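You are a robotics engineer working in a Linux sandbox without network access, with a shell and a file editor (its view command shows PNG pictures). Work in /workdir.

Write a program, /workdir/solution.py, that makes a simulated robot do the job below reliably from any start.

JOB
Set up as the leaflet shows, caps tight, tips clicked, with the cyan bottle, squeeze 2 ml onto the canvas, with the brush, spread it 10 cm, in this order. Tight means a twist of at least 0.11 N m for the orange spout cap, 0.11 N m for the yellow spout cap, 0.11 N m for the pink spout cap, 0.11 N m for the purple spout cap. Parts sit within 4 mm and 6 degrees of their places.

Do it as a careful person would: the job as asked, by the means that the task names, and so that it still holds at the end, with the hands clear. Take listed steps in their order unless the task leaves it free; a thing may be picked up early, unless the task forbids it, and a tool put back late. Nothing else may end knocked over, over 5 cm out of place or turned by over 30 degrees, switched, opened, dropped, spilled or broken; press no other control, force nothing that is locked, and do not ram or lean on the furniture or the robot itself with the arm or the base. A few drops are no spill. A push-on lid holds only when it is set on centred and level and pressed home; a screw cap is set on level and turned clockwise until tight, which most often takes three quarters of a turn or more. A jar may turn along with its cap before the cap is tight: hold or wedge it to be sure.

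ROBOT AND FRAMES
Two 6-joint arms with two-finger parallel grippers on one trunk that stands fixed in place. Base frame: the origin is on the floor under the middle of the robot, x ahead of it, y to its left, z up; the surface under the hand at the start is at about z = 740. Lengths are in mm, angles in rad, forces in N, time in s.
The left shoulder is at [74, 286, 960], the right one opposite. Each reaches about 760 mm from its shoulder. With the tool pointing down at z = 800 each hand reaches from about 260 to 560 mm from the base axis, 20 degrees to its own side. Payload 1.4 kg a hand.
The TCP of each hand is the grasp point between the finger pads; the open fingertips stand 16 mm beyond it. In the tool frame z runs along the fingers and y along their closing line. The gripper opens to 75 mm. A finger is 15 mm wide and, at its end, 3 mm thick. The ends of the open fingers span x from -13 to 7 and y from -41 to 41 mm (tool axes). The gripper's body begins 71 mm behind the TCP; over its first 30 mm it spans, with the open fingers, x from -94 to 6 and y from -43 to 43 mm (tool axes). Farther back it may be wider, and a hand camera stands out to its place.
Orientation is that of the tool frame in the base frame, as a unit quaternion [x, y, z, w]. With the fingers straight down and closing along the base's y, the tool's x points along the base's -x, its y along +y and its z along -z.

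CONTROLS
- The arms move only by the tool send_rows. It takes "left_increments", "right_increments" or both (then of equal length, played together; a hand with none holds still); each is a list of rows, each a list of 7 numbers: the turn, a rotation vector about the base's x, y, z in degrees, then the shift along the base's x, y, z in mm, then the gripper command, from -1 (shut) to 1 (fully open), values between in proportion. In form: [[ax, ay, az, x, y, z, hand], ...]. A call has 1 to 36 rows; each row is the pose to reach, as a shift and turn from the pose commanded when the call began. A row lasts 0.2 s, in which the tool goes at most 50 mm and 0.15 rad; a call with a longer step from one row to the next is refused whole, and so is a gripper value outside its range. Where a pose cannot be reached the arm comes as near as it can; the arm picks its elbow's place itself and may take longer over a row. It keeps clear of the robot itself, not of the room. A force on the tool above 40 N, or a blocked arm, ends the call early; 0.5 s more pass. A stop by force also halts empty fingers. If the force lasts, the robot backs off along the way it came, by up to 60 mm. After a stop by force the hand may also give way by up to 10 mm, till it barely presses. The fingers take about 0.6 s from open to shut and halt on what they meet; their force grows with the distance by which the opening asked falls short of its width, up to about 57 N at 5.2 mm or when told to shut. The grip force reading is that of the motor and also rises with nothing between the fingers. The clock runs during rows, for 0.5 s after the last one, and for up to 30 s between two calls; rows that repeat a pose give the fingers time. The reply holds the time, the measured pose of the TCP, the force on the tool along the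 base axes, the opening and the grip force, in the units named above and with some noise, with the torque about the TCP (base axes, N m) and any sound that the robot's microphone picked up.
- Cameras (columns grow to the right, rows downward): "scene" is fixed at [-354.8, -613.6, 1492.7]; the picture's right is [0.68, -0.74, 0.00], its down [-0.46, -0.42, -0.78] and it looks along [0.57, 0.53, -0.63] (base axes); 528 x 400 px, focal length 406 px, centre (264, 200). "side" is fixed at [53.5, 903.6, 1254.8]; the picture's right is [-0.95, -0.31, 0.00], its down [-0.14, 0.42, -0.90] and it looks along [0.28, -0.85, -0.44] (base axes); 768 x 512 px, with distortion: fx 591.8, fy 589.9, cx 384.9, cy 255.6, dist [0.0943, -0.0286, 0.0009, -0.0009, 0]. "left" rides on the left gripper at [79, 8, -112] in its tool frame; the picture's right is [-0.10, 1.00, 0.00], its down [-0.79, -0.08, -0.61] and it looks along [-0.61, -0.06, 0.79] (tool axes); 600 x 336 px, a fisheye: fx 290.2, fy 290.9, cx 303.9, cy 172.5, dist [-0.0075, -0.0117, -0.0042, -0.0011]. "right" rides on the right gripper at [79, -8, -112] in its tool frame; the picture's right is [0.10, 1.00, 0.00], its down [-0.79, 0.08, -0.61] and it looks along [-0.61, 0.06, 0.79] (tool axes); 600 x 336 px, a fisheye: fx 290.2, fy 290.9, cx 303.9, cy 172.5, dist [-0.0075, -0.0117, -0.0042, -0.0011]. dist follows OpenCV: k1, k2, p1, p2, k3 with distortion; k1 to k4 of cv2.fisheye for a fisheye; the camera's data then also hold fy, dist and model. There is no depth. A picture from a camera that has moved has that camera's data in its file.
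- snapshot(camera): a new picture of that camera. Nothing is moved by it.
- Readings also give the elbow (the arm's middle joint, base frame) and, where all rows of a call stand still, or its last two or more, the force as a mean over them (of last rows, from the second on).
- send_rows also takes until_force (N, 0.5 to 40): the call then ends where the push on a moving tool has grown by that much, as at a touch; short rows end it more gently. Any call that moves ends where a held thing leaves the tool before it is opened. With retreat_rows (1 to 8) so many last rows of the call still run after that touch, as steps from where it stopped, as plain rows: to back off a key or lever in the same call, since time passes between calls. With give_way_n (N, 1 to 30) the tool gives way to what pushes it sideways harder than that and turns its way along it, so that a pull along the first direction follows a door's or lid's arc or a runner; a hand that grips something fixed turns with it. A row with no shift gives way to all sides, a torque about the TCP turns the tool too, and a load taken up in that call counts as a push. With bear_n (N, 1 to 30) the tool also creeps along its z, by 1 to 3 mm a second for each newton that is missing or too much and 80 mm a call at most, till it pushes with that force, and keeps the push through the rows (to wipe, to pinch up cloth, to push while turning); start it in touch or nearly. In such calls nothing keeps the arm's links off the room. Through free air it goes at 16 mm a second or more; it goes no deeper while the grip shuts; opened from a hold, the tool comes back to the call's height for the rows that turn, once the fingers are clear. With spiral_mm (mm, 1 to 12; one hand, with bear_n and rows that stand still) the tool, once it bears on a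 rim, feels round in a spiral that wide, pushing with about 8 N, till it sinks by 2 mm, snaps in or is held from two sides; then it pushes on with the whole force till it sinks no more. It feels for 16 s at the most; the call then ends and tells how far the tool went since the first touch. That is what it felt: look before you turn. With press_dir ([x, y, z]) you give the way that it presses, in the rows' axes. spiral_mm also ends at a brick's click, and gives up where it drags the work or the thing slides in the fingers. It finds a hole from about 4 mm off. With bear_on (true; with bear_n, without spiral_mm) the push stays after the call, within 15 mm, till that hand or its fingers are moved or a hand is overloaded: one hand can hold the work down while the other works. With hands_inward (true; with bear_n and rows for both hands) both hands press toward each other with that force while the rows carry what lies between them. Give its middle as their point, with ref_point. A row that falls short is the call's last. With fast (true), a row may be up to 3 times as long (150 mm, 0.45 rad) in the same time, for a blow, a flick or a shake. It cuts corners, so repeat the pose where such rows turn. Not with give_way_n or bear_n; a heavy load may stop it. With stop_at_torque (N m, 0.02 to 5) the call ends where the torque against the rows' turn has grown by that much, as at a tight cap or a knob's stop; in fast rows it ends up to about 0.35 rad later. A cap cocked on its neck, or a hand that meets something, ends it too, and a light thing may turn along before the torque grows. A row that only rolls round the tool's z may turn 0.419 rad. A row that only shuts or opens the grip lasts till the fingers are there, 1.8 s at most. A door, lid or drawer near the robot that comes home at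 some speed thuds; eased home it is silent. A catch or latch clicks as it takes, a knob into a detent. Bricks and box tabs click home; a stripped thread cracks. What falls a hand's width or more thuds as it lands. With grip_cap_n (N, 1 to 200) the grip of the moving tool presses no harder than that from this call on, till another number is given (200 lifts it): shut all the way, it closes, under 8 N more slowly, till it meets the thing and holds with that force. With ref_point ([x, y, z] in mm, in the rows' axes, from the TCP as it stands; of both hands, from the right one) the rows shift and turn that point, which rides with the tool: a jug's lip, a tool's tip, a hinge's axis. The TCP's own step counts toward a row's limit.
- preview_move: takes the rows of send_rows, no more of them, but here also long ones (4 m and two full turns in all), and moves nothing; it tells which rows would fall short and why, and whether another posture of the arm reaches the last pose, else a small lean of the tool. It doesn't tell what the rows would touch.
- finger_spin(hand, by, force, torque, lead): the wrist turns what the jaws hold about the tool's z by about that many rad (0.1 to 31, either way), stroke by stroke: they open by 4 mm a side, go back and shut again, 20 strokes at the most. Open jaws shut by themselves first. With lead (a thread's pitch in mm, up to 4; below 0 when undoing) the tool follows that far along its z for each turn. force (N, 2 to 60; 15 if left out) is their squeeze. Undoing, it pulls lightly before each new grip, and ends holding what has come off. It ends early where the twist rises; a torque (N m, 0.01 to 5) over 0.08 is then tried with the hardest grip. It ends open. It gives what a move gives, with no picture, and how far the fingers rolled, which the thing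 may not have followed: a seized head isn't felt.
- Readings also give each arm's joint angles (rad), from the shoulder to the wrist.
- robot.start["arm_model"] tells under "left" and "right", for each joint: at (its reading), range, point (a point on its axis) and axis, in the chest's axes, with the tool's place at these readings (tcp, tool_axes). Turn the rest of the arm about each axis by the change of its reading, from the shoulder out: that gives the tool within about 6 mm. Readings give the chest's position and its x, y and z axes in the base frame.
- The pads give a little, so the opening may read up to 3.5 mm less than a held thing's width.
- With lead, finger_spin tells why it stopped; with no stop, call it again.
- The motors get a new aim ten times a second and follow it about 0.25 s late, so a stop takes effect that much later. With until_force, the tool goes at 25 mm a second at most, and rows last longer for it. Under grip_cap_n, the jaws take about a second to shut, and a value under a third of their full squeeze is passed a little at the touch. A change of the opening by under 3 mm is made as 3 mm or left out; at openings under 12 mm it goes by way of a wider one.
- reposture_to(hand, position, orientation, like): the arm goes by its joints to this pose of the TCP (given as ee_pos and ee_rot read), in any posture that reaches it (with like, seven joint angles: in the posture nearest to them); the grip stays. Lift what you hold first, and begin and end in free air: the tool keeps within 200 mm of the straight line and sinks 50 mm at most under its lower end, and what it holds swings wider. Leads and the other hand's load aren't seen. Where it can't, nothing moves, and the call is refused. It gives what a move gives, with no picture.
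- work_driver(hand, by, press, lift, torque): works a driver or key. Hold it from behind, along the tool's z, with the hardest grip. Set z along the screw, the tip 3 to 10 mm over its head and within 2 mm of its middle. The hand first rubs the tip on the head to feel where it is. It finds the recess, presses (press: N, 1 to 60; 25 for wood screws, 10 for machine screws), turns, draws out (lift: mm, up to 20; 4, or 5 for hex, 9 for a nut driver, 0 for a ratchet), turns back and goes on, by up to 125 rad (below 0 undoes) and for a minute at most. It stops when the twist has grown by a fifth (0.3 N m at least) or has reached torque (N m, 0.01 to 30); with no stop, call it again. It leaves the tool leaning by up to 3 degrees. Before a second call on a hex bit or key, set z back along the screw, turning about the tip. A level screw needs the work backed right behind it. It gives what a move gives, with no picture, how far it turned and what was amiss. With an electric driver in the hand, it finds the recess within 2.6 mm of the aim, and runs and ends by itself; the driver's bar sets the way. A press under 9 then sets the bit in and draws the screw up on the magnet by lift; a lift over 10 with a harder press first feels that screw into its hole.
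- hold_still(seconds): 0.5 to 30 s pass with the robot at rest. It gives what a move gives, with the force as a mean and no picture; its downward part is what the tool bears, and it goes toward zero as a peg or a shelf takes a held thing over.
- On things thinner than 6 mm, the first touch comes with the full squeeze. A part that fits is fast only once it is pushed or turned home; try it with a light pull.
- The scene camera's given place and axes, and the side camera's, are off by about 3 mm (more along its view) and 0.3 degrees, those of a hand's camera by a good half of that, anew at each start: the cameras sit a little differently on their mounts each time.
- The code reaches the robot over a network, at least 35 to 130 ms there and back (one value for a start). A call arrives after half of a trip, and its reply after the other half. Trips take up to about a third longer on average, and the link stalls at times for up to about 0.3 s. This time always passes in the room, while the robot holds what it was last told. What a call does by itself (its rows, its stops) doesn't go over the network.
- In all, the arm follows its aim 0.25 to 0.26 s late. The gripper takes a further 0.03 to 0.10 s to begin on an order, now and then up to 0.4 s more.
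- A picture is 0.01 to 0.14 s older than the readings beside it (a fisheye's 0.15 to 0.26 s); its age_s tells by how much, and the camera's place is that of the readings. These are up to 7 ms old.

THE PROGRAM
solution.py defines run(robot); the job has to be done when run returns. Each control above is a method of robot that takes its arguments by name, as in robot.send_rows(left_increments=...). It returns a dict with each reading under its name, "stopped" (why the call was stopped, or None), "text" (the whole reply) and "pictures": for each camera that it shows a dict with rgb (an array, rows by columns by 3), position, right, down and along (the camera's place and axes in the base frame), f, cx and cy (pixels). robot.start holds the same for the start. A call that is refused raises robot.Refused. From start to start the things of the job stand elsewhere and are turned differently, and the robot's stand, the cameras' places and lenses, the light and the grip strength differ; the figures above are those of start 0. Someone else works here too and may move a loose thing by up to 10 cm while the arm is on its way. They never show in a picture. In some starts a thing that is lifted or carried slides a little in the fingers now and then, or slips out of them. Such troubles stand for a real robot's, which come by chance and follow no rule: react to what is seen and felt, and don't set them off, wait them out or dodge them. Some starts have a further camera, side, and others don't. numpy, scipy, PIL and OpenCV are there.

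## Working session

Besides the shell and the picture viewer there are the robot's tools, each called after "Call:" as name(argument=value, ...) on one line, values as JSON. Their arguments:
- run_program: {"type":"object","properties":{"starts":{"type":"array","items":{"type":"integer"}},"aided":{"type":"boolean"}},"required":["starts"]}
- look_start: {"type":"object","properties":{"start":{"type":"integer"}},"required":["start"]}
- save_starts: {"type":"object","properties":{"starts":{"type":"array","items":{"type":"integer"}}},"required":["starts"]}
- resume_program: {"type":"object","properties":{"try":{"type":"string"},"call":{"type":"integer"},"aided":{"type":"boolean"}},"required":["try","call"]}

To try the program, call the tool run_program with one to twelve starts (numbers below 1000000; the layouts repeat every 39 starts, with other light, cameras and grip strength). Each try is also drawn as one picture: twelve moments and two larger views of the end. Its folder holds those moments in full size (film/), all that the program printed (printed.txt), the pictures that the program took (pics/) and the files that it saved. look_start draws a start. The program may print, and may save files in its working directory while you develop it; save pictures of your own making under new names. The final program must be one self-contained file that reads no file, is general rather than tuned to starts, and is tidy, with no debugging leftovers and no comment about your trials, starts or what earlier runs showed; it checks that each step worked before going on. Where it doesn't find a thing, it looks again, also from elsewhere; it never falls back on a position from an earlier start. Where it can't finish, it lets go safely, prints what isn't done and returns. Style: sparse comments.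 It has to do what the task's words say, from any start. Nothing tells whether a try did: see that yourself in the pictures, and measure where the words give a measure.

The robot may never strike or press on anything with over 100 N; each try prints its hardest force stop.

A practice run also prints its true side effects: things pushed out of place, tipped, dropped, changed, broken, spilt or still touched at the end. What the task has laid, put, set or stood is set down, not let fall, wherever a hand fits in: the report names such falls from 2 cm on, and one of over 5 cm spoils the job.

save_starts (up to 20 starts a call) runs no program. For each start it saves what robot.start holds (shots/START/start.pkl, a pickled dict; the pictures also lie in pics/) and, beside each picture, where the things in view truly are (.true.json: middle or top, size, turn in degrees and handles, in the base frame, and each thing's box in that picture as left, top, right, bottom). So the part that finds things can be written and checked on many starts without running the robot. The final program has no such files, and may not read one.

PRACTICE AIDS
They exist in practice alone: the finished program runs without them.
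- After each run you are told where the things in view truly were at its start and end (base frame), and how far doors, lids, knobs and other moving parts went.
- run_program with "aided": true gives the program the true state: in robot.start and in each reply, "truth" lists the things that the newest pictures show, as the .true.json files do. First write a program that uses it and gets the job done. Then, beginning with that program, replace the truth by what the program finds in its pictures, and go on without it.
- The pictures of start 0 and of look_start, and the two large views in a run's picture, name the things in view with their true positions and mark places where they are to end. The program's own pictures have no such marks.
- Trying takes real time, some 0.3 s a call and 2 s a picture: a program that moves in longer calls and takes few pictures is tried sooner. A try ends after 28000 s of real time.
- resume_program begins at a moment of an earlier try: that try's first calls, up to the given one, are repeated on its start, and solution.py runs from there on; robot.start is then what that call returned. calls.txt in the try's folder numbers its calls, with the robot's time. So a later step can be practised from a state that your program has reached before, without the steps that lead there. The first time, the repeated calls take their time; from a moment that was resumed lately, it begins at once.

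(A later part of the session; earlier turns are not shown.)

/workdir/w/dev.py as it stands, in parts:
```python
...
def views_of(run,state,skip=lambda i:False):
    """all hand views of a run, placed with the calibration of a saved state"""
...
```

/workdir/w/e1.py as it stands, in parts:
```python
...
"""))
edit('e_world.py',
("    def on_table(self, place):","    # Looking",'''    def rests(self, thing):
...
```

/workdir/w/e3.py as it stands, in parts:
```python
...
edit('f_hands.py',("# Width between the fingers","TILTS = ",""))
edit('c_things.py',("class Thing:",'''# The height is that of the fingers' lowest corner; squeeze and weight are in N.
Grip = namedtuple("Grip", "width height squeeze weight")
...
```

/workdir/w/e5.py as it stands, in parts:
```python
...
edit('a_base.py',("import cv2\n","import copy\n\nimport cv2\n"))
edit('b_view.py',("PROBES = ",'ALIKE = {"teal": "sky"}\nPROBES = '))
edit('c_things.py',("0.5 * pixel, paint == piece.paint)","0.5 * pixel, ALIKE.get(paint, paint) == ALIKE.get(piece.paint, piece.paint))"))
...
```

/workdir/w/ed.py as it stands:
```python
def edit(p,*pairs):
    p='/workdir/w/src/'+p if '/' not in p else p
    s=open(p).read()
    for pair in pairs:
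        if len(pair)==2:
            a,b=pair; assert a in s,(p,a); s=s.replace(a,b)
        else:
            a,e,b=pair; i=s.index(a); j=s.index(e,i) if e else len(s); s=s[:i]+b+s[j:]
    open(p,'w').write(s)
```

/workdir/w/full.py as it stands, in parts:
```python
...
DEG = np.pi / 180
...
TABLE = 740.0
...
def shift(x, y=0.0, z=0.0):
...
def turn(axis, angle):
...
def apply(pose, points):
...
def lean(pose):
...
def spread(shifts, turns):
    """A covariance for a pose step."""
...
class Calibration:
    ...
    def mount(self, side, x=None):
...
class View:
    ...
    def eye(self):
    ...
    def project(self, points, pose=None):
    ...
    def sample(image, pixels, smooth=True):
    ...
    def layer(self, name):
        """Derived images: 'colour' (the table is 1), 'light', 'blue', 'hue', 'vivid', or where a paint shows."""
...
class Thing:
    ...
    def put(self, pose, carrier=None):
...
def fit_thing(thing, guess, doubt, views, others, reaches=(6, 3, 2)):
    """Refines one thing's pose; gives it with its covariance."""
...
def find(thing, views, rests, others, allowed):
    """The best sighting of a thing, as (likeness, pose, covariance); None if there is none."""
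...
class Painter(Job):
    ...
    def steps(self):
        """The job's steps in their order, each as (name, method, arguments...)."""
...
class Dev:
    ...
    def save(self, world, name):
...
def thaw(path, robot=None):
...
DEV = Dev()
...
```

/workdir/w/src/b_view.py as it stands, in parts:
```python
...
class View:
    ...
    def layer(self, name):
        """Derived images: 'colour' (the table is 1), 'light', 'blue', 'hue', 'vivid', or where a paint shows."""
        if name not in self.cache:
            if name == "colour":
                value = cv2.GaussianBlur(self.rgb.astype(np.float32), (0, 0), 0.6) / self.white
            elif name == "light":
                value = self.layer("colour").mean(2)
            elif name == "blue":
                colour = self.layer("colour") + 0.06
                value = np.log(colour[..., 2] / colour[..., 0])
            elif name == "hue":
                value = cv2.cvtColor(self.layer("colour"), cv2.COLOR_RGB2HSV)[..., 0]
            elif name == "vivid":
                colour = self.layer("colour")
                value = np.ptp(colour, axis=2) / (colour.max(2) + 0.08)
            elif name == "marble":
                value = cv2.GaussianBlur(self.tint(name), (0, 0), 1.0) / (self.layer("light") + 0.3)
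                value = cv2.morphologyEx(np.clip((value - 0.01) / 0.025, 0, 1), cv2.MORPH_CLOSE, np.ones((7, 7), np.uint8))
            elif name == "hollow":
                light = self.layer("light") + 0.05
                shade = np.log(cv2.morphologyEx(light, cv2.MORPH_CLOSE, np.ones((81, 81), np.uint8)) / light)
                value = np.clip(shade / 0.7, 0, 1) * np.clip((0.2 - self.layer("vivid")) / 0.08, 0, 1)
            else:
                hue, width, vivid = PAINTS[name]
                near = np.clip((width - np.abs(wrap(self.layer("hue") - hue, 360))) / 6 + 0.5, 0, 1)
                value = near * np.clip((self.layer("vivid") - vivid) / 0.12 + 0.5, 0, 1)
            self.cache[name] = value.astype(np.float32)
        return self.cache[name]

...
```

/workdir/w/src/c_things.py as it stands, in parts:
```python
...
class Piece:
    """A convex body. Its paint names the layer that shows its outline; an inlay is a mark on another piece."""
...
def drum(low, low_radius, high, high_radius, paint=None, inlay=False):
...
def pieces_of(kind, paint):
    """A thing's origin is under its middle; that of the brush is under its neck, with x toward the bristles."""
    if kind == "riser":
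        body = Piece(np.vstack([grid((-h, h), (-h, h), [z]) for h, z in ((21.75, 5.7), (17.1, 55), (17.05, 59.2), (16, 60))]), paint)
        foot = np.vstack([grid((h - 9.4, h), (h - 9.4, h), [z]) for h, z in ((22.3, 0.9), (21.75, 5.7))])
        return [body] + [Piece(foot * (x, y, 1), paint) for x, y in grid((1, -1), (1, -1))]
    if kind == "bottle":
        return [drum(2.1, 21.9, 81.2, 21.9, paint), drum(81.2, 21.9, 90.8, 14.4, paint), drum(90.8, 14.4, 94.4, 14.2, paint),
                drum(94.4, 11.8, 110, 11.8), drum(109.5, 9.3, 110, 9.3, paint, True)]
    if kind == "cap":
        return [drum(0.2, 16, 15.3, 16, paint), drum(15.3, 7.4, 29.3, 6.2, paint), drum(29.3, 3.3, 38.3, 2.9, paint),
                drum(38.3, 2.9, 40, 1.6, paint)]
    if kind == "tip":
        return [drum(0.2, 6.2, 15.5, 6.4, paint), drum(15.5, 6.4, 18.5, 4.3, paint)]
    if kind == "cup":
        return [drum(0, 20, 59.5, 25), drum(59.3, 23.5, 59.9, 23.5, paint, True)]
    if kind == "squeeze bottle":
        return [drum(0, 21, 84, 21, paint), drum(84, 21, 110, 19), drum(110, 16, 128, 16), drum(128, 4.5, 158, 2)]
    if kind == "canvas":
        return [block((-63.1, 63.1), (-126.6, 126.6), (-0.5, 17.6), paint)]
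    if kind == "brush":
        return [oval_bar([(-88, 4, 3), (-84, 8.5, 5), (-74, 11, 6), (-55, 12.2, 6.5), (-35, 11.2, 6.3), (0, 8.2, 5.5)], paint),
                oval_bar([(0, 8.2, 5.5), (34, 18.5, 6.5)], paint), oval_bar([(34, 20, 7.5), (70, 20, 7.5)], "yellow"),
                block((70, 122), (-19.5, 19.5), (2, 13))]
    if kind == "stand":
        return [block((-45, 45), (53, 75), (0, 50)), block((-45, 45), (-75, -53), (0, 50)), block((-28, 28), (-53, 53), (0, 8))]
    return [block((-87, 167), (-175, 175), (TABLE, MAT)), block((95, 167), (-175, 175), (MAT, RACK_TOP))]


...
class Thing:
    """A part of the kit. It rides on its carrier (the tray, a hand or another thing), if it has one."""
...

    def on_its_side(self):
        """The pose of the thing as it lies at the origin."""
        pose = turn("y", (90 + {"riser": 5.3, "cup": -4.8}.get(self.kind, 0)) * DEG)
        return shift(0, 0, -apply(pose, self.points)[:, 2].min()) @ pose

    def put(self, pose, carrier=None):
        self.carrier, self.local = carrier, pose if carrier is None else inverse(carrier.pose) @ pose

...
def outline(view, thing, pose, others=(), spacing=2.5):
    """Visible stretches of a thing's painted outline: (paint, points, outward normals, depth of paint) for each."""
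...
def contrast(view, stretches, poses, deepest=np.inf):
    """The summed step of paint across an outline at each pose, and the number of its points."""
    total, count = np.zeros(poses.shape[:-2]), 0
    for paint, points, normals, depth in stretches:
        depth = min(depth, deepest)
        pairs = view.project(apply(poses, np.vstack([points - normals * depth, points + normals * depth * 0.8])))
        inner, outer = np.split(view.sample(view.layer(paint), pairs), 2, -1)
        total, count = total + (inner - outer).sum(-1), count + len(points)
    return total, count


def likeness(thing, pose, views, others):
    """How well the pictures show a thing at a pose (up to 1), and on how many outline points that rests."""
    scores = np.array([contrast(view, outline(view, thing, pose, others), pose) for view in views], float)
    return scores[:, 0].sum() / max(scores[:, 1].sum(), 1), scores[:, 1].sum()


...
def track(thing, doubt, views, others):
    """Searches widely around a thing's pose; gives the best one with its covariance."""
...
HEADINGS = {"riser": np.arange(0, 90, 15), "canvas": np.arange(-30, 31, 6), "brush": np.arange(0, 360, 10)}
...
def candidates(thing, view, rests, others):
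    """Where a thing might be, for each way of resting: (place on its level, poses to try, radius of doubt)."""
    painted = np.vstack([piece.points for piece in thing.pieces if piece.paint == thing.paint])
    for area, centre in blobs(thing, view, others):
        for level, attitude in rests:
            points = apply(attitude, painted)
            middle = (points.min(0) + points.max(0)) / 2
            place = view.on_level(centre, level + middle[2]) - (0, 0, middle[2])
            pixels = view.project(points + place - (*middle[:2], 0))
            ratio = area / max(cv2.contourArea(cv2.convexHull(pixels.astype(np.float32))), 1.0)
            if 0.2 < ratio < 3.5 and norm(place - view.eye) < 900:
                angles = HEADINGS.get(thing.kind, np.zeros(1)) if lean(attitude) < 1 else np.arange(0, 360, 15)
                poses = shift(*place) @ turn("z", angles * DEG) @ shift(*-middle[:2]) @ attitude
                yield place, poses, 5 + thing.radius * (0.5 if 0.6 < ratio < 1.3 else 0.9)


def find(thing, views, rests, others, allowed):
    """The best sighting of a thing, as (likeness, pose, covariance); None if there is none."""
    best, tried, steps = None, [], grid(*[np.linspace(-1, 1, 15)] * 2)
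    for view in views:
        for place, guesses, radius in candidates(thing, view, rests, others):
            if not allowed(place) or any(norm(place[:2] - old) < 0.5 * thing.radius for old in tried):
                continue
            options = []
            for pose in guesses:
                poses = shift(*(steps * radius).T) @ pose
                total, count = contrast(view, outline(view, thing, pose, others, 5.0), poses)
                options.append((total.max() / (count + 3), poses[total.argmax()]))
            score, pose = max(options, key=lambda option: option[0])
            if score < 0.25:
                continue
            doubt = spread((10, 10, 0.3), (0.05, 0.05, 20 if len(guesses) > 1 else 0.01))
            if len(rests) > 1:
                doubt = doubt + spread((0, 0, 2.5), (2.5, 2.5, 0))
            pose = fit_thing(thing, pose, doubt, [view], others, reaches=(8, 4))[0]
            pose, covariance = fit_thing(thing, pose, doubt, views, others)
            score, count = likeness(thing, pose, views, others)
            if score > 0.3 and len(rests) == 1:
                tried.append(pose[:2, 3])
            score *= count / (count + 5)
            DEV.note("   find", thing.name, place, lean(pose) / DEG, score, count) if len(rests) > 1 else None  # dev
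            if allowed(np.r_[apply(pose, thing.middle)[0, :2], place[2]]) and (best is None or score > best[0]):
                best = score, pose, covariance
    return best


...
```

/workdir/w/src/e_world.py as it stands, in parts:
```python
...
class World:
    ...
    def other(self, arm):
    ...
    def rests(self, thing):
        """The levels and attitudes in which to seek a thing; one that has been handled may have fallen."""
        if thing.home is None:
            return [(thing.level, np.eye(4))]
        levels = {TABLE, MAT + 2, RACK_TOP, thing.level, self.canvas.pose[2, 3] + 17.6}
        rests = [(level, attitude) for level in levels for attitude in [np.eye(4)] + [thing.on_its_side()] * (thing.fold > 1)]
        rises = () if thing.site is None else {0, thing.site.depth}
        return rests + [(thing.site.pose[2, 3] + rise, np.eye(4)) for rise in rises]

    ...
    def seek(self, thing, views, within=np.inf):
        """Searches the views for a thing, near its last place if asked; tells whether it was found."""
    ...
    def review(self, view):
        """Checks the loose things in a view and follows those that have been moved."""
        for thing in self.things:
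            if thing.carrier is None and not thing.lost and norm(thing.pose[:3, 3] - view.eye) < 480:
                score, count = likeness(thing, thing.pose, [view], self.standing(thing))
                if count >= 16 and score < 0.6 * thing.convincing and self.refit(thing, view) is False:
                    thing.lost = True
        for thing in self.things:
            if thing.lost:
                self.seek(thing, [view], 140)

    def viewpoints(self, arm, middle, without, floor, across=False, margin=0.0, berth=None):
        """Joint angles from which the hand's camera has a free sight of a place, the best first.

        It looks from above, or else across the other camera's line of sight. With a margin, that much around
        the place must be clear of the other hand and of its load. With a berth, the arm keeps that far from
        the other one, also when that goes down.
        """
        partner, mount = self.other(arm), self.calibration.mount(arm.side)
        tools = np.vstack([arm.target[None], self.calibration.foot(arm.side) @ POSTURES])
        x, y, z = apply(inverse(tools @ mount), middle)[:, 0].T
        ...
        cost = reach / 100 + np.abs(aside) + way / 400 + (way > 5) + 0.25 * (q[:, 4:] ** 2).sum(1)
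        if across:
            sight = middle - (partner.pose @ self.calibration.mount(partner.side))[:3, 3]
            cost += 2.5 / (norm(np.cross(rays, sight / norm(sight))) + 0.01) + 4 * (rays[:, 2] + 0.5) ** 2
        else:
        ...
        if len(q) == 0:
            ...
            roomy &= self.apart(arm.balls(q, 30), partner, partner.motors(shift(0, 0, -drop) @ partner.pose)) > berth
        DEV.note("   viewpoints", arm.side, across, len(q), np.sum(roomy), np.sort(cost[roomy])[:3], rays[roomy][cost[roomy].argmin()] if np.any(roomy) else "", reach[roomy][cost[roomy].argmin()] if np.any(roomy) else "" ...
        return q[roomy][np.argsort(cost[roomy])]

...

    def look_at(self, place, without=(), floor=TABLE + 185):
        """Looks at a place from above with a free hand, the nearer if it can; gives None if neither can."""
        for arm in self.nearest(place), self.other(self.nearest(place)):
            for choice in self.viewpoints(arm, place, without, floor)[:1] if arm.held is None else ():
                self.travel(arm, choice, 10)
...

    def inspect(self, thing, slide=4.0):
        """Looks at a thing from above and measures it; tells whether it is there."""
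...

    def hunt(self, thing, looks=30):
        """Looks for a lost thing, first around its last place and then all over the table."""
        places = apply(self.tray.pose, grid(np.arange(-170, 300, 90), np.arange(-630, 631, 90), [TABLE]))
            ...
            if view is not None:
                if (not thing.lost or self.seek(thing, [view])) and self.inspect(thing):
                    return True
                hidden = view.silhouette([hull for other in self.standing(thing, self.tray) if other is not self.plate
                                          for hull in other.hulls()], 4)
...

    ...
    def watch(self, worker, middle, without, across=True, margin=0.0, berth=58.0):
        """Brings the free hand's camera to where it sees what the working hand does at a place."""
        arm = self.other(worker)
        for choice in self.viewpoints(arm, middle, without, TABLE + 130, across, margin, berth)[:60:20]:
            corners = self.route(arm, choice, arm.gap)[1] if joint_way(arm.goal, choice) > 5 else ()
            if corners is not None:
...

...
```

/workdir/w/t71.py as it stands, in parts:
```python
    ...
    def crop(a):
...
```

View /tmp/m.png

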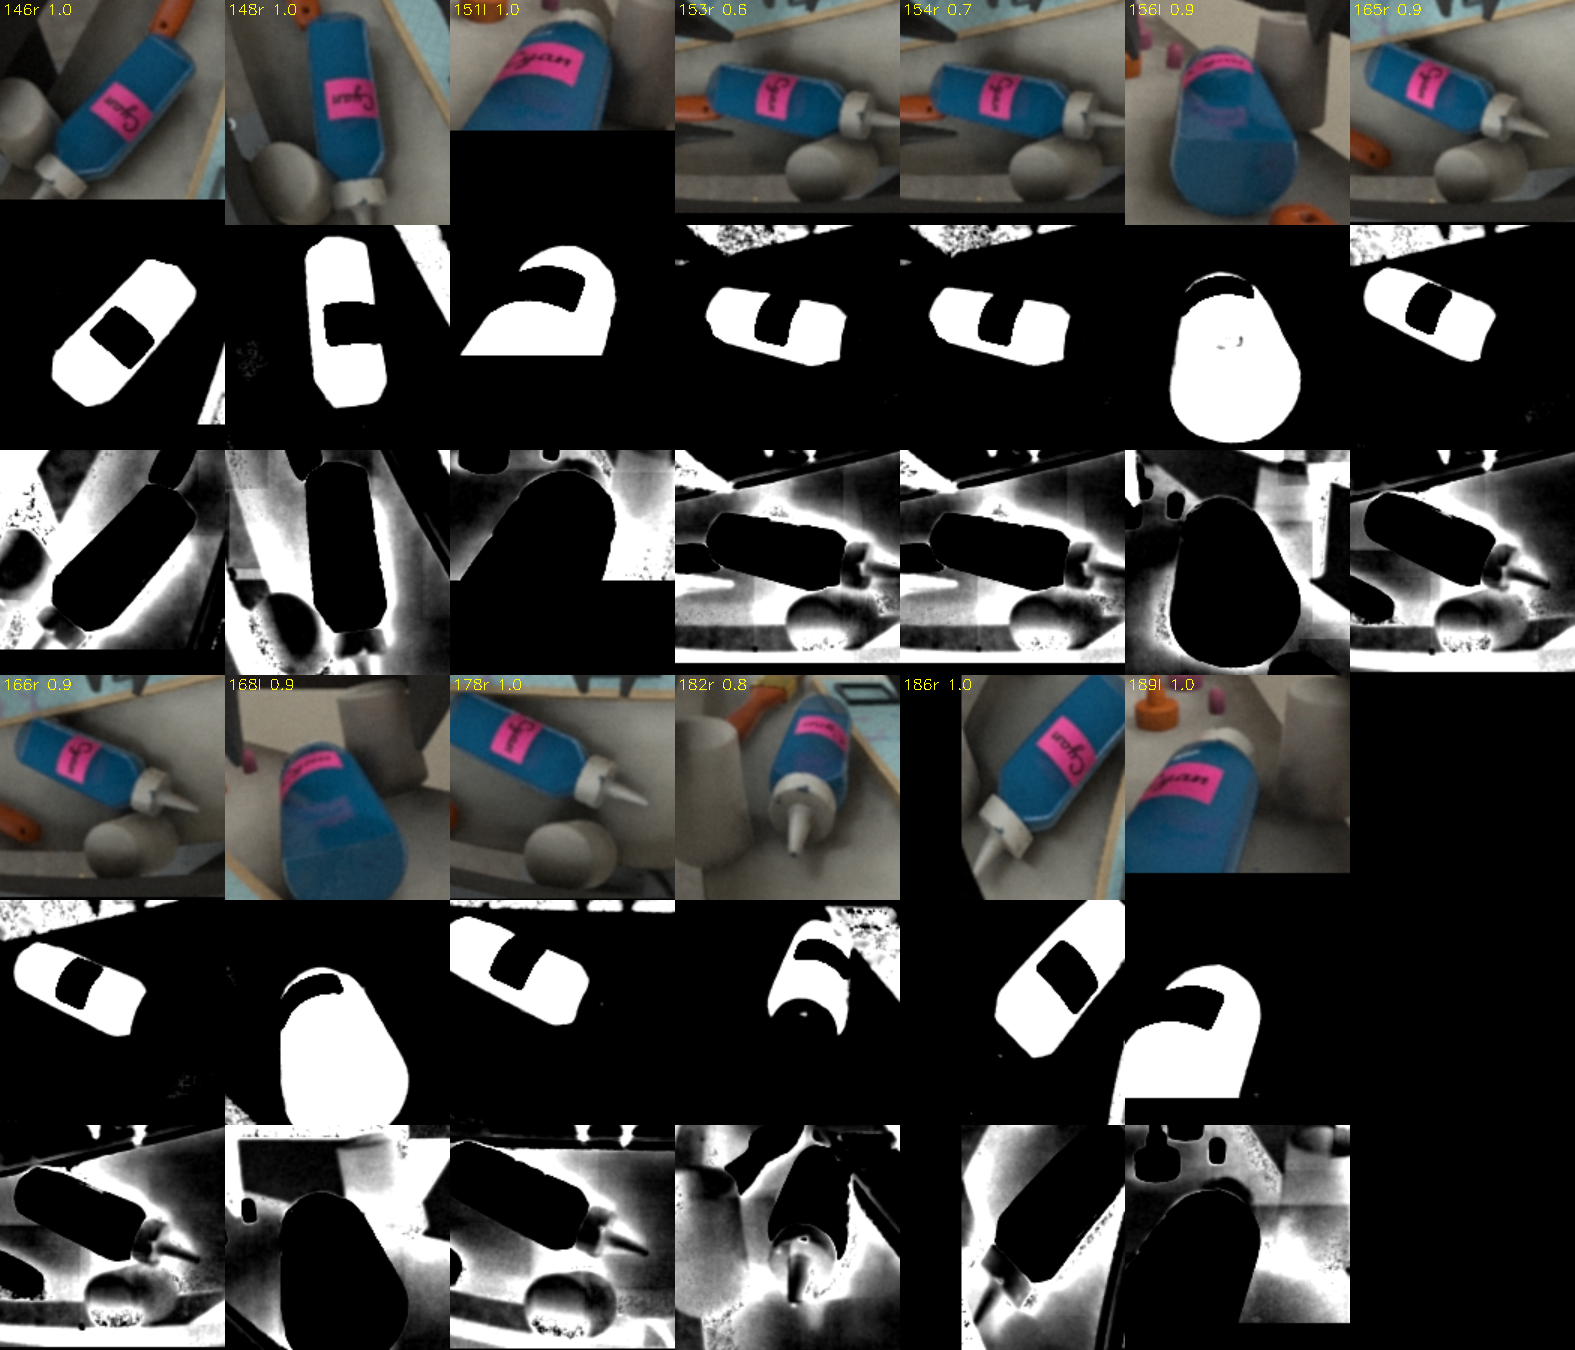

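```bash
cd /workdir/w; python - <<'E'
from ed import edit
edit('c_things.py',
("return [drum(0, 21, 84, 21, paint), drum(84, 21, 110, 19), drum(110, 16, 128, 16), drum(128, 4.5, 158, 2)]",
 "return [drum(0, 21, 97, 21, paint), drum(97, 21, 111, 13.5, paint), drum(111, 16, 128, 16), drum(128, 4.5, 158, 2)]"),
("""    def on_its_side(self):
        \"\"\"The pose of the thing as it lies at the origin.\"\"\"
        pose = turn("y", (90 + {"riser": 5.3, "cup": -4.8}.get(self.kind, 0)) * DEG)
        return shift(0, 0, -apply(pose, self.points)[:, 2].min()) @ pose
""","""    def attitudes(self):
        \"\"\"The poses in which the thing can rest at the origin.\"\"\"
        angles = {"riser": [95.3], "cup": [85.2], "cap": [90, 120], "canvas": [], "brush": []}.get(self.kind, [90])
        return [np.eye(4)] + [shift(0, 0, -apply(pose, self.points)[:, 2].min()) @ pose for pose in turn("y", np.array(angles) * DEG)]
"""),
("def likeness(thing, pose, views, others):","def likeness(thing, pose, views, others, deepest=np.inf):"),
("outline(view, thing, pose, others), pose) for view in views], float)","outline(view, thing, pose, others), pose, deepest) for view in views], float)"),
("""                angles = HEADINGS.get(thing.kind, np.zeros(1)) if lean(attitude) < 1 else np.arange(0, 360, 15)
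                poses = shift(*place) @ turn("z", angles * DEG) @ shift(*-middle[:2]) @ attitude
                yield place, poses, 5 + thing.radius * (0.5 if 0.6 < ratio < 1.3 else 0.9)
""","""                for angles in [HEADINGS.get(thing.kind, np.zeros(1))] if lean(attitude) < 1 else np.arange(0, 360, 15).reshape(2, -1):
                    poses = shift(*place) @ turn("z", angles * DEG) @ shift(*-middle[:2]) @ attitude
                    yield place, poses, 5 + thing.radius * (0.5 if 0.6 < ratio < 1.3 else 0.9)
"""),
("""            if len(rests) > 1:
                doubt = doubt + spread((0, 0, 2.5), (2.5, 2.5, 0))
""","""            if place[2] not in (TABLE, thing.level):
                doubt = doubt + spread((0, 0, 2.5), (2.5, 2.5, 0))
"""),
("""            if score > 0.3 and len(rests) == 1:
                tried.append(pose[:2, 3])
""","""            if len(rests) > 1:
                score = (score + likeness(thing, pose, views, others, 1.5)[0]) / 2
            elif score > 0.3:
                tried.append(pose[:2, 3])
"""))
edit('e_world.py',
("for attitude in [np.eye(4)] + [thing.on_its_side()] * (thing.fold > 1)]","for attitude in thing.attitudes()]"),
("""            if thing.lost:
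                self.seek(thing, [view], 140)
""","""            if thing.lost and thing.home is None:
                self.seek(thing, [view], 140)
"""),
("def viewpoints(self, arm, middle, without, floor, across=False, margin=0.0, berth=None):","def viewpoints(self, arm, middle, without, floor, across=None, margin=0.0, berth=None):"),
("It looks from above, or else across the other camera's line of sight. With","It looks from above, or else across the line of sight from another eye. With"),
("""        if across:
            sight = middle - (partner.pose @ self.calibration.mount(partner.side))[:3, 3]
""","""        if across is not None:
            sight = middle - across
"""),
("""    def look_at(self, place, without=(), floor=TABLE + 185):
        \"\"\"Looks at a place from above with a free hand, the nearer if it can; gives None if neither can.\"\"\"
""","""    def look_at(self, place, without=(), floor=TABLE + 185, across=None):
        \"\"\"Looks at a place with a free hand, the nearer if it can; gives None if neither can.\"\"\"
"""),
("self.viewpoints(arm, place, without, floor)[:1]","self.viewpoints(arm, place, without, floor, across)[:1]"),
("""                if (not thing.lost or self.seek(thing, [view])) and self.inspect(thing):
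                    return True
""","""                if (not thing.lost or self.seek(thing, [view])) and self.make_sure(thing):
                    return True
"""),
("""    def hunt(self, thing, looks=30):
""","""    def make_sure(self, thing):
        \"\"\"Takes a closer look at a find; it takes two views to tell how a thing lies that may have fallen.\"\"\"
        if thing.home is None or thing.fold == 1:
            return self.inspect(thing)
        middle, thing.lost = apply(thing.pose, thing.middle)[0], True
        first = self.look_at(middle, (thing,), middle[2] + 130)
        second = first and self.look_at(middle, (thing,), middle[2] + 100, first.eye)
        return first is not None and self.seek(thing, [view for view in (first, second) if view], 40 + thing.radius)

    def hunt(self, thing, looks=30):
"""),
("""        arm = self.other(worker)
        for choice in self.viewpoints(arm, middle, without, TABLE + 130, across, margin, berth)[:60:20]:
""","""        arm, eye = self.other(worker), (worker.pose @ self.calibration.mount(worker.side))[:3, 3]
        for choice in self.viewpoints(arm, middle, without, TABLE + 130, eye if across else None, margin, berth)[:60:20]:
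"""),
("arm.side, across, len(q)","arm.side, across is not None, len(q)"))
E
cat > t72.py <<'E'
from dev import *
os.chdir('/tmp')
w,V=views_of('028_start0','028_start0/state_survey.pkl',lambda i:not 143<i<190)
V={v.call:v for v in V}
c=Thing("cyan bottle","squeeze bottle","teal"); c.home=np.eye(4); w.things=[c]; w.cyan=c
w.standing=lambda *a:[w.tray,w.plate]
DEV.note=lambda *a: print('    ',*[np.round(x,2) if not isinstance(x,(str,tuple,type(None))) else x for x in a]) if len(a)>4 and a[4]>0.5 else None
for calls in (146,),(148,),(146,148),(146,151),(153,156),(165,168),(178,182),(186,189):
    c.local=None; t0=time.time(); ok=w.seek(c,[V[k] for k in calls]); print(calls,ok,c.pose[:3,3],c.pose[:3,2],'%.1fs'%(time.time()-t0))
E
python t72.py
```

```text
Traceback (most recent call last):
  File "/workdir/w/t72.py", line 9, in <module>
    c.local=None; t0=time.time(); ok=w.seek(c,[V[k] for k in calls]); print(calls,ok,c.pose[:3,3],c.pose[:3,2],'%.1fs'%(time.time()-t0))
                                     ~~~~~~^^^^^^^^^^^^^^^^^^^^^^^^^
  File "/workdir/w/full.py", line 1179, in seek
    found = find(thing, views, self.rests(thing), others, allowed)
                               ~~~~~~~~~~^^^^^^^
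  File "/workdir/w/full.py", line 1102, in rests
    levels = {TABLE, MAT + 2, RACK_TOP, thing.level, self.canvas.pose[2, 3] + 17.6}
                                                     ~~~~~~~~~~~~~~~~^^^^^^
TypeError: 'NoneType' object is not subscriptable
```

```bash
cd /workdir/w; python - <<'E'
from ed import edit
edit('e_world.py',("self.canvas.pose[2, 3] + 17.6}","self.canvas.level + 17.6}"))
E
python t72.py
```

```text
Traceback (most recent call last):
  File "/workdir/w/t72.py", line 9, in <module>
    c.local=None; t0=time.time(); ok=w.seek(c,[V[k] for k in calls]); print(calls,ok,c.pose[:3,3],c.pose[:3,2],'%.1fs'%(time.time()-t0))
                                                                                     ~~~~~~^^^^^^
TypeError: 'NoneType' object is not subscriptable
```

```bash
cd /workdir/w; sed -i 's/print(calls,ok,c.pose\[:3,3\],c.pose\[:3,2\],/print(calls,ok,ok and (c.pose[:3,3],c.pose[:3,2]),/; s/if len(a)>4 and a\[4\]>0.5 else None/if len(a)>4 and a[4]>0.35 else None/' t72.py; python t72.py
```

```text
        find cyan bottle [227.29 -63.92 740.  ] 90.0 0.38 83.0
        find cyan bottle [227.29 -63.92 740.  ] 90.0 0.43 80.0
(146,) False False 0.3s
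        find cyan bottle [ 330.8  -111.59  755.7 ] 3.84 0.41 87.0
        find cyan bottle [226.17 -73.69 740.  ] 0.0 0.55 85.0
        find cyan bottle [228.57 -62.58 740.  ] 90.0 0.45 83.0
        find cyan bottle [228.57 -62.58 740.  ] 90.0 0.52 82.0
        find cyan bottle [220.29 402.71 740.  ] 90.0 0.43 15.0
        find cyan bottle [220.29 402.71 740.  ] 90.0 0.4 16.0
(148,) True (array([ 218.36, -103.66,  739.87]), array([0., 0., 1.])) 0.6s
        find cyan bottle [227.29 -63.92 740.  ] 90.0 0.4 165.0
        find cyan bottle [227.29 -63.92 740.  ] 90.0 0.49 162.0
        find cyan bottle [ 330.8  -111.59  755.7 ] 3.84 0.41 87.0
        find cyan bottle [226.17 -73.69 740.  ] 0.0 0.45 169.0
        find cyan bottle [228.57 -62.58 740.  ] 90.0 0.4 165.0
        find cyan bottle [228.57 -62.58 740.  ] 90.0 0.49 162.0
        find cyan bottle [220.29 402.71 740.  ] 90.0 0.43 15.0
        find cyan bottle [220.29 402.71 740.  ] 90.0 0.4 16.0
(146, 148) True (array([245.75, -12.8 , 760.96]), array([-0.3 , -0.95,  0.  ])) 1.1s
        find cyan bottle [227.29 -63.92 740.  ] 90.0 0.44 125.0
        find cyan bottle [227.29 -63.92 740.  ] 90.0 0.4 134.0
        find cyan bottle [225.37 -83.57 740.  ] 90.0 0.44 125.0
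        find cyan bottle [225.37 -83.57 740.  ] 89.99 0.41 134.0
(146, 151) False False 0.9s
        find cyan bottle [230.61 -63.06 740.  ] 90.01 0.53 169.0
        find cyan bottle [230.61 -63.06 740.  ] 89.99 0.54 182.0
        find cyan bottle [227.82 450.91 740.  ] 90.0 0.36 38.0
        find cyan bottle [227.82 450.91 740.  ] 90.0 0.39 34.0
        find cyan bottle [ 304.76 -150.2   755.7 ] 77.06 0.41 176.0
        find cyan bottle [239.19 -33.13 740.  ] 90.01 0.57 182.0
(153, 156) True (array([247.91, -12.13, 761.17]), array([-0.35, -0.94, -0.  ])) 2.1s
        find cyan bottle [227.56 453.24 740.  ] 90.0 0.38 35.0
        find cyan bottle [243.73 -44.22 740.  ] 90.0 0.53 167.0
        find cyan bottle [243.73 -44.22 740.  ] 90.0 0.49 172.0
        find cyan bottle [256.48 -19.47 740.  ] 89.95 0.53 167.0
        find cyan bottle [256.48 -19.47 740.  ] 90.04 0.5 172.0
(165, 168) True (array([222.77, -82.07, 761.22]), array([0.48, 0.88, 0.  ])) 1.6s
        find cyan bottle [247.83 -31.21 740.  ] 90.0 0.36 165.0
        find cyan bottle [227.75 450.34 740.  ] 90.0 0.39 80.0
        find cyan bottle [285.14 285.9  740.  ] 0.04 0.45 105.0
        find cyan bottle [297.37 346.51 740.  ] 90.0 0.36 99.0
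        find cyan bottle [297.37 346.51 740.  ] 89.99 0.47 98.0
        find cyan bottle [246.47 262.55 740.  ] 0.02 0.44 104.0
        find cyan bottle [270.04 482.7  740.  ] 90.0 0.38 80.0
(178, 182) True (array([286.87, 327.45, 761.04]), array([-0.19, -0.98,  0.  ])) 1.9s
        find cyan bottle [246.21 -32.57 740.  ] 90.0 0.49 130.0
        find cyan bottle [246.21 -32.57 740.  ] 90.0 0.47 138.0
        find cyan bottle [246.13 -43.07 740.  ] 90.0 0.52 130.0
        find cyan bottle [246.13 -43.07 740.  ] 90.0 0.42 140.0
(186, 189) True (array([232.06, -73.74, 761.11]), array([0.33, 0.94, 0.  ])) 1.1s
```

```bash
cd /workdir/w; cat > t73.py <<'E'
from dev import *
os.chdir('/tmp')
w,V=views_of('028_start0','028_start0/state_survey.pkl',lambda i:not 143<i<190)
V={v.call:v for v in V}
c=Thing("cyan bottle","squeeze bottle","teal")
ims=[]
for calls,p,az in ((146,148),(245.7,-12.8),-107.5),((153,156),(247.9,-12.1),-110.4),((165,168),(265,-3),-118.6):
    vs=[V[k] for k in calls]
    pose=shift(*p,TABLE)@turn('z',az*DEG)@c.attitudes()[1]
    pose,_=fit_thing(c,pose,spread((10,10,.3),(.05,.05,20)),vs,[w.tray],reaches=(8,4,3,2)); c.put(pose)
    print(pose[:3,3],[likeness(c,pose,vs,[],d) for d in (99,2.5,1.5)])
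    for v in vs:
        s=4; im=Image.fromarray(v.rgb).resize((600*s,336*s),Image.BICUBIC); d=ImageDraw.Draw(im)
        for paint,pts,n,dep in outline(v,c,c.pose,[]):
            for x,y in (v.project(apply(c.pose,pts))+0.5)*s-0.5: d.ellipse((x-1,y-1,x+1,y+1),fill=(0,255,0))
        x,y=v.project(apply(c.pose,(0,0,60)))[0]*s; ims.append(np.array(im.crop((x-260,y-260,x+260,y+260))))
Image.fromarray(np.vstack([np.hstack(ims[0::2]),np.hstack(ims[1::2])])).save('/tmp/m.png')
E
python t73.py
```

```text
[245.77 -12.84 761.01] [(np.float64(0.7848045914261429), np.float64(162.0)), (np.float64(0.4189409150017632), np.float64(162.0)), (np.float64(0.21841883659362793), np.float64(162.0))]
[247.44 -12.71 761.1 ] [(np.float64(0.7838556321112664), np.float64(182.0)), (np.float64(0.42276268345969065), np.float64(182.0)), (np.float64(0.32530968136839816), np.float64(182.0))]
[268.5    1.61 761.09] [(np.float64(0.7443718368356879), np.float64(176.0)), (np.float64(0.433360640975562), np.float64(176.0)), (np.float64(0.2925488203763962), np.float64(176.0))]
```

View /tmp/m.png

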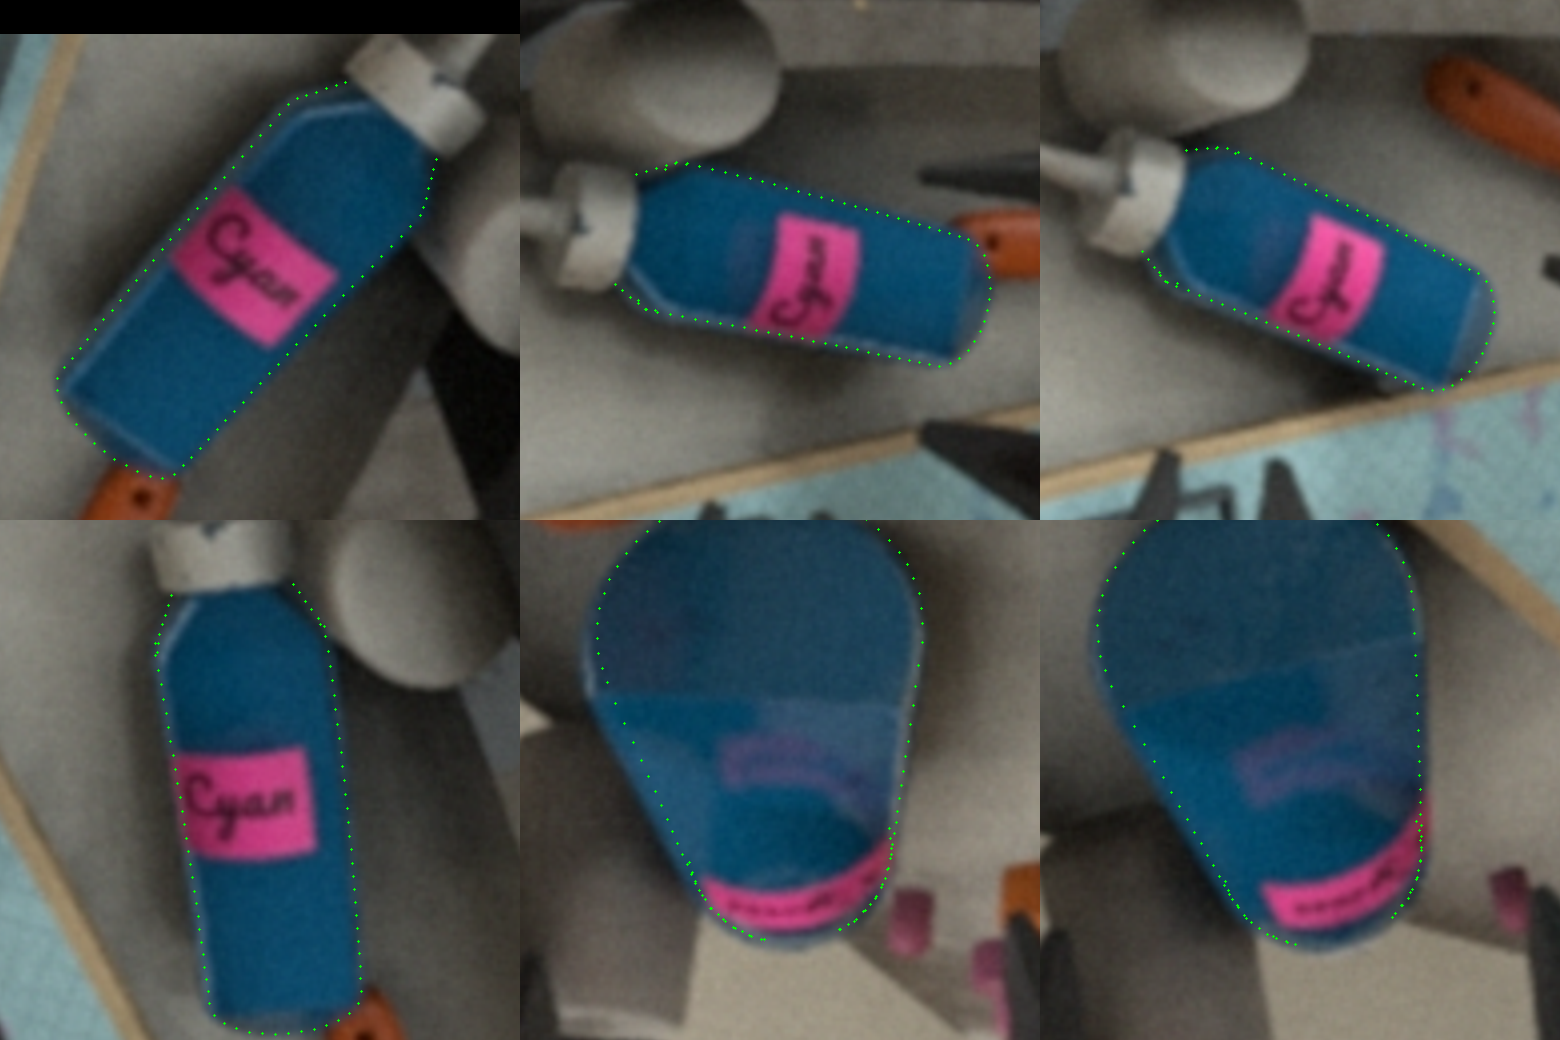

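```bash
cd /workdir/w; python - <<'E'
from ed import edit
edit('c_things.py',
("drum(0, 21, 97, 21, paint), drum(97, 21, 111, 13.5, paint), drum(111, 16, 128, 16)","drum(0, 22, 95, 22, paint), drum(95, 22, 111, 13.5, paint), drum(111, 16, 128, 16)"),
("likeness(thing, pose, views, others, 1.5)[0]","likeness(thing, pose, views, others, 2.0)[0]"))
E
cat > t74.py <<'E'
from dev import *
os.chdir('/tmp')
w,V=views_of('028_start0','028_start0/state_survey.pkl',lambda i:not 143<i<190)
V={v.call:v for v in V}
c=Thing("cyan bottle","squeeze bottle","teal")
bare=Thing("x","x",pieces=[Piece(p.points,None if p.paint else "light") for p in c.pieces])
def edgy(pose,vs):
    out=[]
    for v in vs:
        for paint,pts,n,dep in outline(v,bare,pose,[]):
            a,b=[v.sample(v.layer("light"),v.project(apply(pose,pts+s*1.5*n))) for s in(-1,1)]
            out+=list(np.clip(np.abs(np.log((a+.05)/(b+.05)))/0.25,0,1))
    return np.mean(out) if out else -1,len(out)
for calls,p,az in ((146,148),(245.7,-12.8),-107.5),((146,151),(245.7,-12.8),-107.5),((153,156),(247.9,-12.1),-110.4),((165,168),(265,-3),-118.6),((178,182),(270,15),-112),((186,189),(270,15),-112):
    vs=[V[k] for k in calls]
    pose=shift(*p,TABLE)@turn('z',az*DEG)@c.attitudes()[1]
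    c.put(pose); pose,_=track(c,spread((10,10,.3),(.05,.05,10)),vs,[w.tray])
    for f in (np.eye(4),shift(0,0,108)@turn('x',np.pi)):
        P,_=fit_thing(c,pose@f,spread((10,10,.3),(.05,.05,20)),vs,[w.tray],reaches=(8,4,3,2))
        print(calls,P[:3,3],np.array([likeness(c,P,vs,[],d)[0] for d in (99,4,2.5,1.5)]),edgy(P,vs))
E
python t74.py
```

```text
(146, 148) [246.31 -13.51 761.98] [0.8  0.87 0.73 0.5 ] (np.float32(0.893473), 81)
(146, 148) [ 215.74 -110.46  762.04] [0.81 0.74 0.55 0.32] (np.float32(0.18369892), 70)
(146, 151) [246.19 -13.38 762.05] [0.76 0.84 0.72 0.43] (np.float32(0.92006105), 56)
(146, 151) [ 216.11 -107.64  762.03] [0.73 0.76 0.65 0.37] (np.float32(0.18463533), 33)
(153, 156) [246.82 -13.64 761.76] [0.73 0.7  0.57 0.46] (np.float32(0.82883984), 57)
(153, 156) [ 217.49 -105.11  761.74] [0.81 0.78 0.56 0.39] (np.float32(0.2557107), 61)
(165, 168) [267.63  -0.44 761.96] [0.69 0.76 0.67 0.35] (np.float32(0.61165845), 59)
(165, 168) [222.61 -83.89 761.89] [0.79 0.86 0.75 0.49] (np.float32(0.28310612), 66)
(178, 182) [265.18  15.07 762.29] [0.61 0.76 0.65 0.41] (np.float32(0.7424055), 91)
(178, 182) [232.88 -78.24 762.34] [0.52 0.67 0.58 0.36] (np.float32(0.41378763), 46)
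(186, 189) [265.92  17.82 762.13] [0.79 0.86 0.69 0.44] (np.float32(0.7928992), 61)
(186, 189) [234.07 -74.49 762.09] [0.81 0.79 0.62 0.42] (np.float32(0.14988948), 37)
```

```bash
cd /workdir/w; python - <<'E'
from ed import edit
edit('c_things.py',
("""                score = (score + likeness(thing, pose, views, others, 2.0)[0]) / 2
""","""                fine, (plain, weight) = likeness(thing, pose, views, others, 2.5)[0], likeness(thing.bare(), pose, views, others, 1.5)
                score = np.average([score, fine, plain], weights=(30, 30, min(weight, 30)))
"""),
("""        total, count = total + (inner - outer).sum(-1), count + len(points)
""","""        steps = np.minimum(np.abs(inner - outer), 1) if paint == "plain" else inner - outer
        total, count = total + steps.sum(-1), count + len(points)
"""),
("""    def put(self, pose, carrier=None):
""","""    def bare(self):
        \"\"\"The same shape, to be told by any edges along its unpainted pieces.\"\"\"
        return Thing(self.name, self.kind, pieces=[Piece(piece.points, None if piece.paint else "plain", piece.inlay) for piece in self.pieces])

    def put(self, pose, carrier=None):
"""))
edit('b_view.py',
("""            elif name == "blue":
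""","""            elif name == "plain":
                value = 4 * np.log(self.layer("light") + 0.05)
            elif name == "blue":
"""),
("'colour' (the table is 1), 'light', 'blue',","'colour' (the table is 1), 'light', 'plain', 'blue',"))
E
sed -i 's/a\[4\]>0.35/a[4]>0.5/' t72.py; python t72.py
```

```text
        find cyan bottle [227.49 -64.25 740.  ] 90.0 0.78 83.0
(146,) True (array([245.88, -14.52, 761.93]), array([-0.3 , -0.95,  0.  ])) 0.3s
        find cyan bottle [226.17 -73.69 740.  ] 0.01 0.56 91.0
        find cyan bottle [228.5 -62.9 740. ] 90.0 0.76 83.0
(148,) True (array([246.76, -12.61, 761.85]), array([-0.3 , -0.95,  0.  ])) 0.8s
        find cyan bottle [227.49 -64.25 740.  ] 90.0 0.78 166.0
        find cyan bottle [228.5 -62.9 740. ] 90.0 0.78 166.0
(146, 148) True (array([246.3 , -13.47, 761.85]), array([-0.3 , -0.95,  0.  ])) 1.1s
        find cyan bottle [227.49 -64.25 740.  ] 90.0 0.76 138.0
        find cyan bottle [225.58 -82.17 740.  ] 90.0 0.76 138.0
(146, 151) True (array([246.37, -13.34, 761.92]), array([-0.31, -0.95, -0.  ])) 1.0s
        find cyan bottle [230.54 -63.62 740.  ] 90.0 0.52 171.0
        find cyan bottle [230.54 -63.62 740.  ] 90.0 0.69 192.0
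        find cyan bottle [ 304.42 -150.48  755.7 ] 80.55 0.58 180.0
        find cyan bottle [240.1  -31.16 740.  ] 89.94 0.53 171.0
        find cyan bottle [240.1  -31.16 740.  ] 90.01 0.58 195.0
(153, 156) True (array([246.75, -13.7 , 761.95]), array([-0.31, -0.95,  0.  ])) 2.4s
        find cyan bottle [243.61 -44.85 740.  ] 89.99 0.58 172.0
        find cyan bottle [243.61 -44.85 740.  ] 90.01 0.63 178.0
        find cyan bottle [257.38 -17.85 740.  ] 89.94 0.58 172.0
        find cyan bottle [257.38 -17.85 740.  ] 90.05 0.63 178.0
(165, 168) True (array([267.64,  -0.43, 762.03]), array([-0.47, -0.88, -0.  ])) 1.8s
        find cyan bottle [247.65 -31.65 740.  ] 90.0 0.65 168.0
        find cyan bottle [285.14 285.9  740.  ] 0.05 0.51 108.0
        find cyan bottle [246.47 262.55 740.  ] 0.01 0.51 107.0
(178, 182) True (array([265.26,  15.32, 762.05]), array([-0.33, -0.94, -0.  ])) 2.3s
        find cyan bottle [246.28 -33.03 740.  ] 90.01 0.73 144.0
        find cyan bottle [246.19 -41.7  740.  ] 90.01 0.73 144.0
(186, 189) True (array([265.94,  17.94, 762.14]), array([-0.33, -0.94, -0.  ])) 1.0s
```

```bash
cd /workdir/w; cat > t75.py <<'E'
from dev import *
os.chdir('/tmp')
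for run in sorted(glob.glob('/workdir/runs/025_*'))+sorted(glob.glob('/workdir/runs/026_*'))[:8]:
    run=run.split('/')[-1]
    w0=thaw(f'/workdir/runs/{run}/state_survey.pkl')
    w,V=views_of(run,f'{run}/state_survey.pkl',lambda i:i>26)
    c=Thing("cyan bottle","squeeze bottle","teal")
    others=[t for t in w0.things if t is not w0.cyan and t.local is not None]+[w0.tray,w0.plate]
    r=find(c,V,[(TABLE,np.eye(4))],[w0.tray,w0.plate,w0.canvas,w0.brush]+w0.risers,lambda p:True)
    old=likeness(w0.cyan,w0.cyan.pose,V,others)
    print(run,'%.2f'%r[0],r[1][:3,3]-w0.cyan.pose[:3,3],'old %.2f new %.2f'%(old[0],likeness(c,r[1],V,others)[0]))
E
python t75.py
```

```text
025_start13 0.87 [ 0.56 -0.35 -0.33] old 0.99 new 0.88
025_start14 0.68 [-0.27  0.4  -0.3 ] old 0.77 new 0.73
025_start16 0.81 [-0.4  -0.44 -0.21] old 0.91 new 0.83
025_start17 0.71 [ 0.81 -0.68 -0.2 ] old 0.74 new 0.74Traceback (most recent call last):
  File "/workdir/w/t75.py", line 10, in <module>
    old=likeness(w0.cyan,w0.cyan.pose,V,others)
  File "/workdir/w/full.py", line 699, in likeness
    scores = np.array([contrast(view, outline(view, thing, pose, others), pose, deepest) for view in views], float)
                                      ~~~~~~~^^^^^^^^^^^^^^^^^^^^^^^^^^^
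  File "/workdir/w/full.py", line 646, in outline
    eye = apply(inverse(pose), view.eye)[0]
                ~~~~~~~^^^^^^
  File "/workdir/w/full.py", line 57, in inverse
    back = np.swapaxes(pose[..., :3, :3], -1, -2)
                       ~~~~^^^^^^^^^^^^^
TypeError: 'NoneType' object is not subscriptable
```

```bash
cd /workdir/w; sed -i 's/^    w,V=views_of/    if w0.cyan.local is None: continue\n    w,V=views_of/; s/+w0.risers,/+[r for r in w0.risers if r.local is not None],/' t75.py; python t75.py 2>&1 | tail -16
```

```text
025_start17 0.71 [ 0.81 -0.68 -0.2 ] old 0.74 new 0.74
025_start19 0.82 [-0.03  0.35 -0.13] old 0.92 new 0.83
025_start20 0.78 [ 0.44 -0.05 -0.18] old 0.96 new 0.81
025_start21 0.72 [ 0.4   0.48 -0.3 ] old 0.86 new 0.81
025_start22 0.83 [ 0.34 -0.28 -0.18] old 0.84 new 0.85
025_start24 0.88 [ 0.67 -0.04 -0.23] old 0.90 new 0.89
025_start25 0.77 [-1.96  1.35 -0.07] old 0.91 new 0.89
025_start26 0.88 [ 0.21 -0.   -0.35] old 0.99 new 0.88
026_start18 0.75 [ 0.19 -1.17 -0.15] old 1.00 new 0.86
026_start22 0.83 [ 0.7   0.19 -0.12] old 0.84 new 0.85
026_start28 0.83 [ 0.51 -0.14 -0.17] old 0.83 new 0.84
026_start29 0.78 [ 0.27 -0.53 -0.17] old 0.98 new 0.81
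026_start30 0.61 [ 0.65  0.22 -0.07] old 0.72 new 0.73
026_start31 0.77 [ 0.07  0.32 -0.21] old 0.91 new 0.77
026_start32 0.77 [ 0.12  0.41 -0.19] old 0.88 new 0.77
026_start33 0.63 [ 22.69 776.81  -0.12] old 0.71 new 0.64
```

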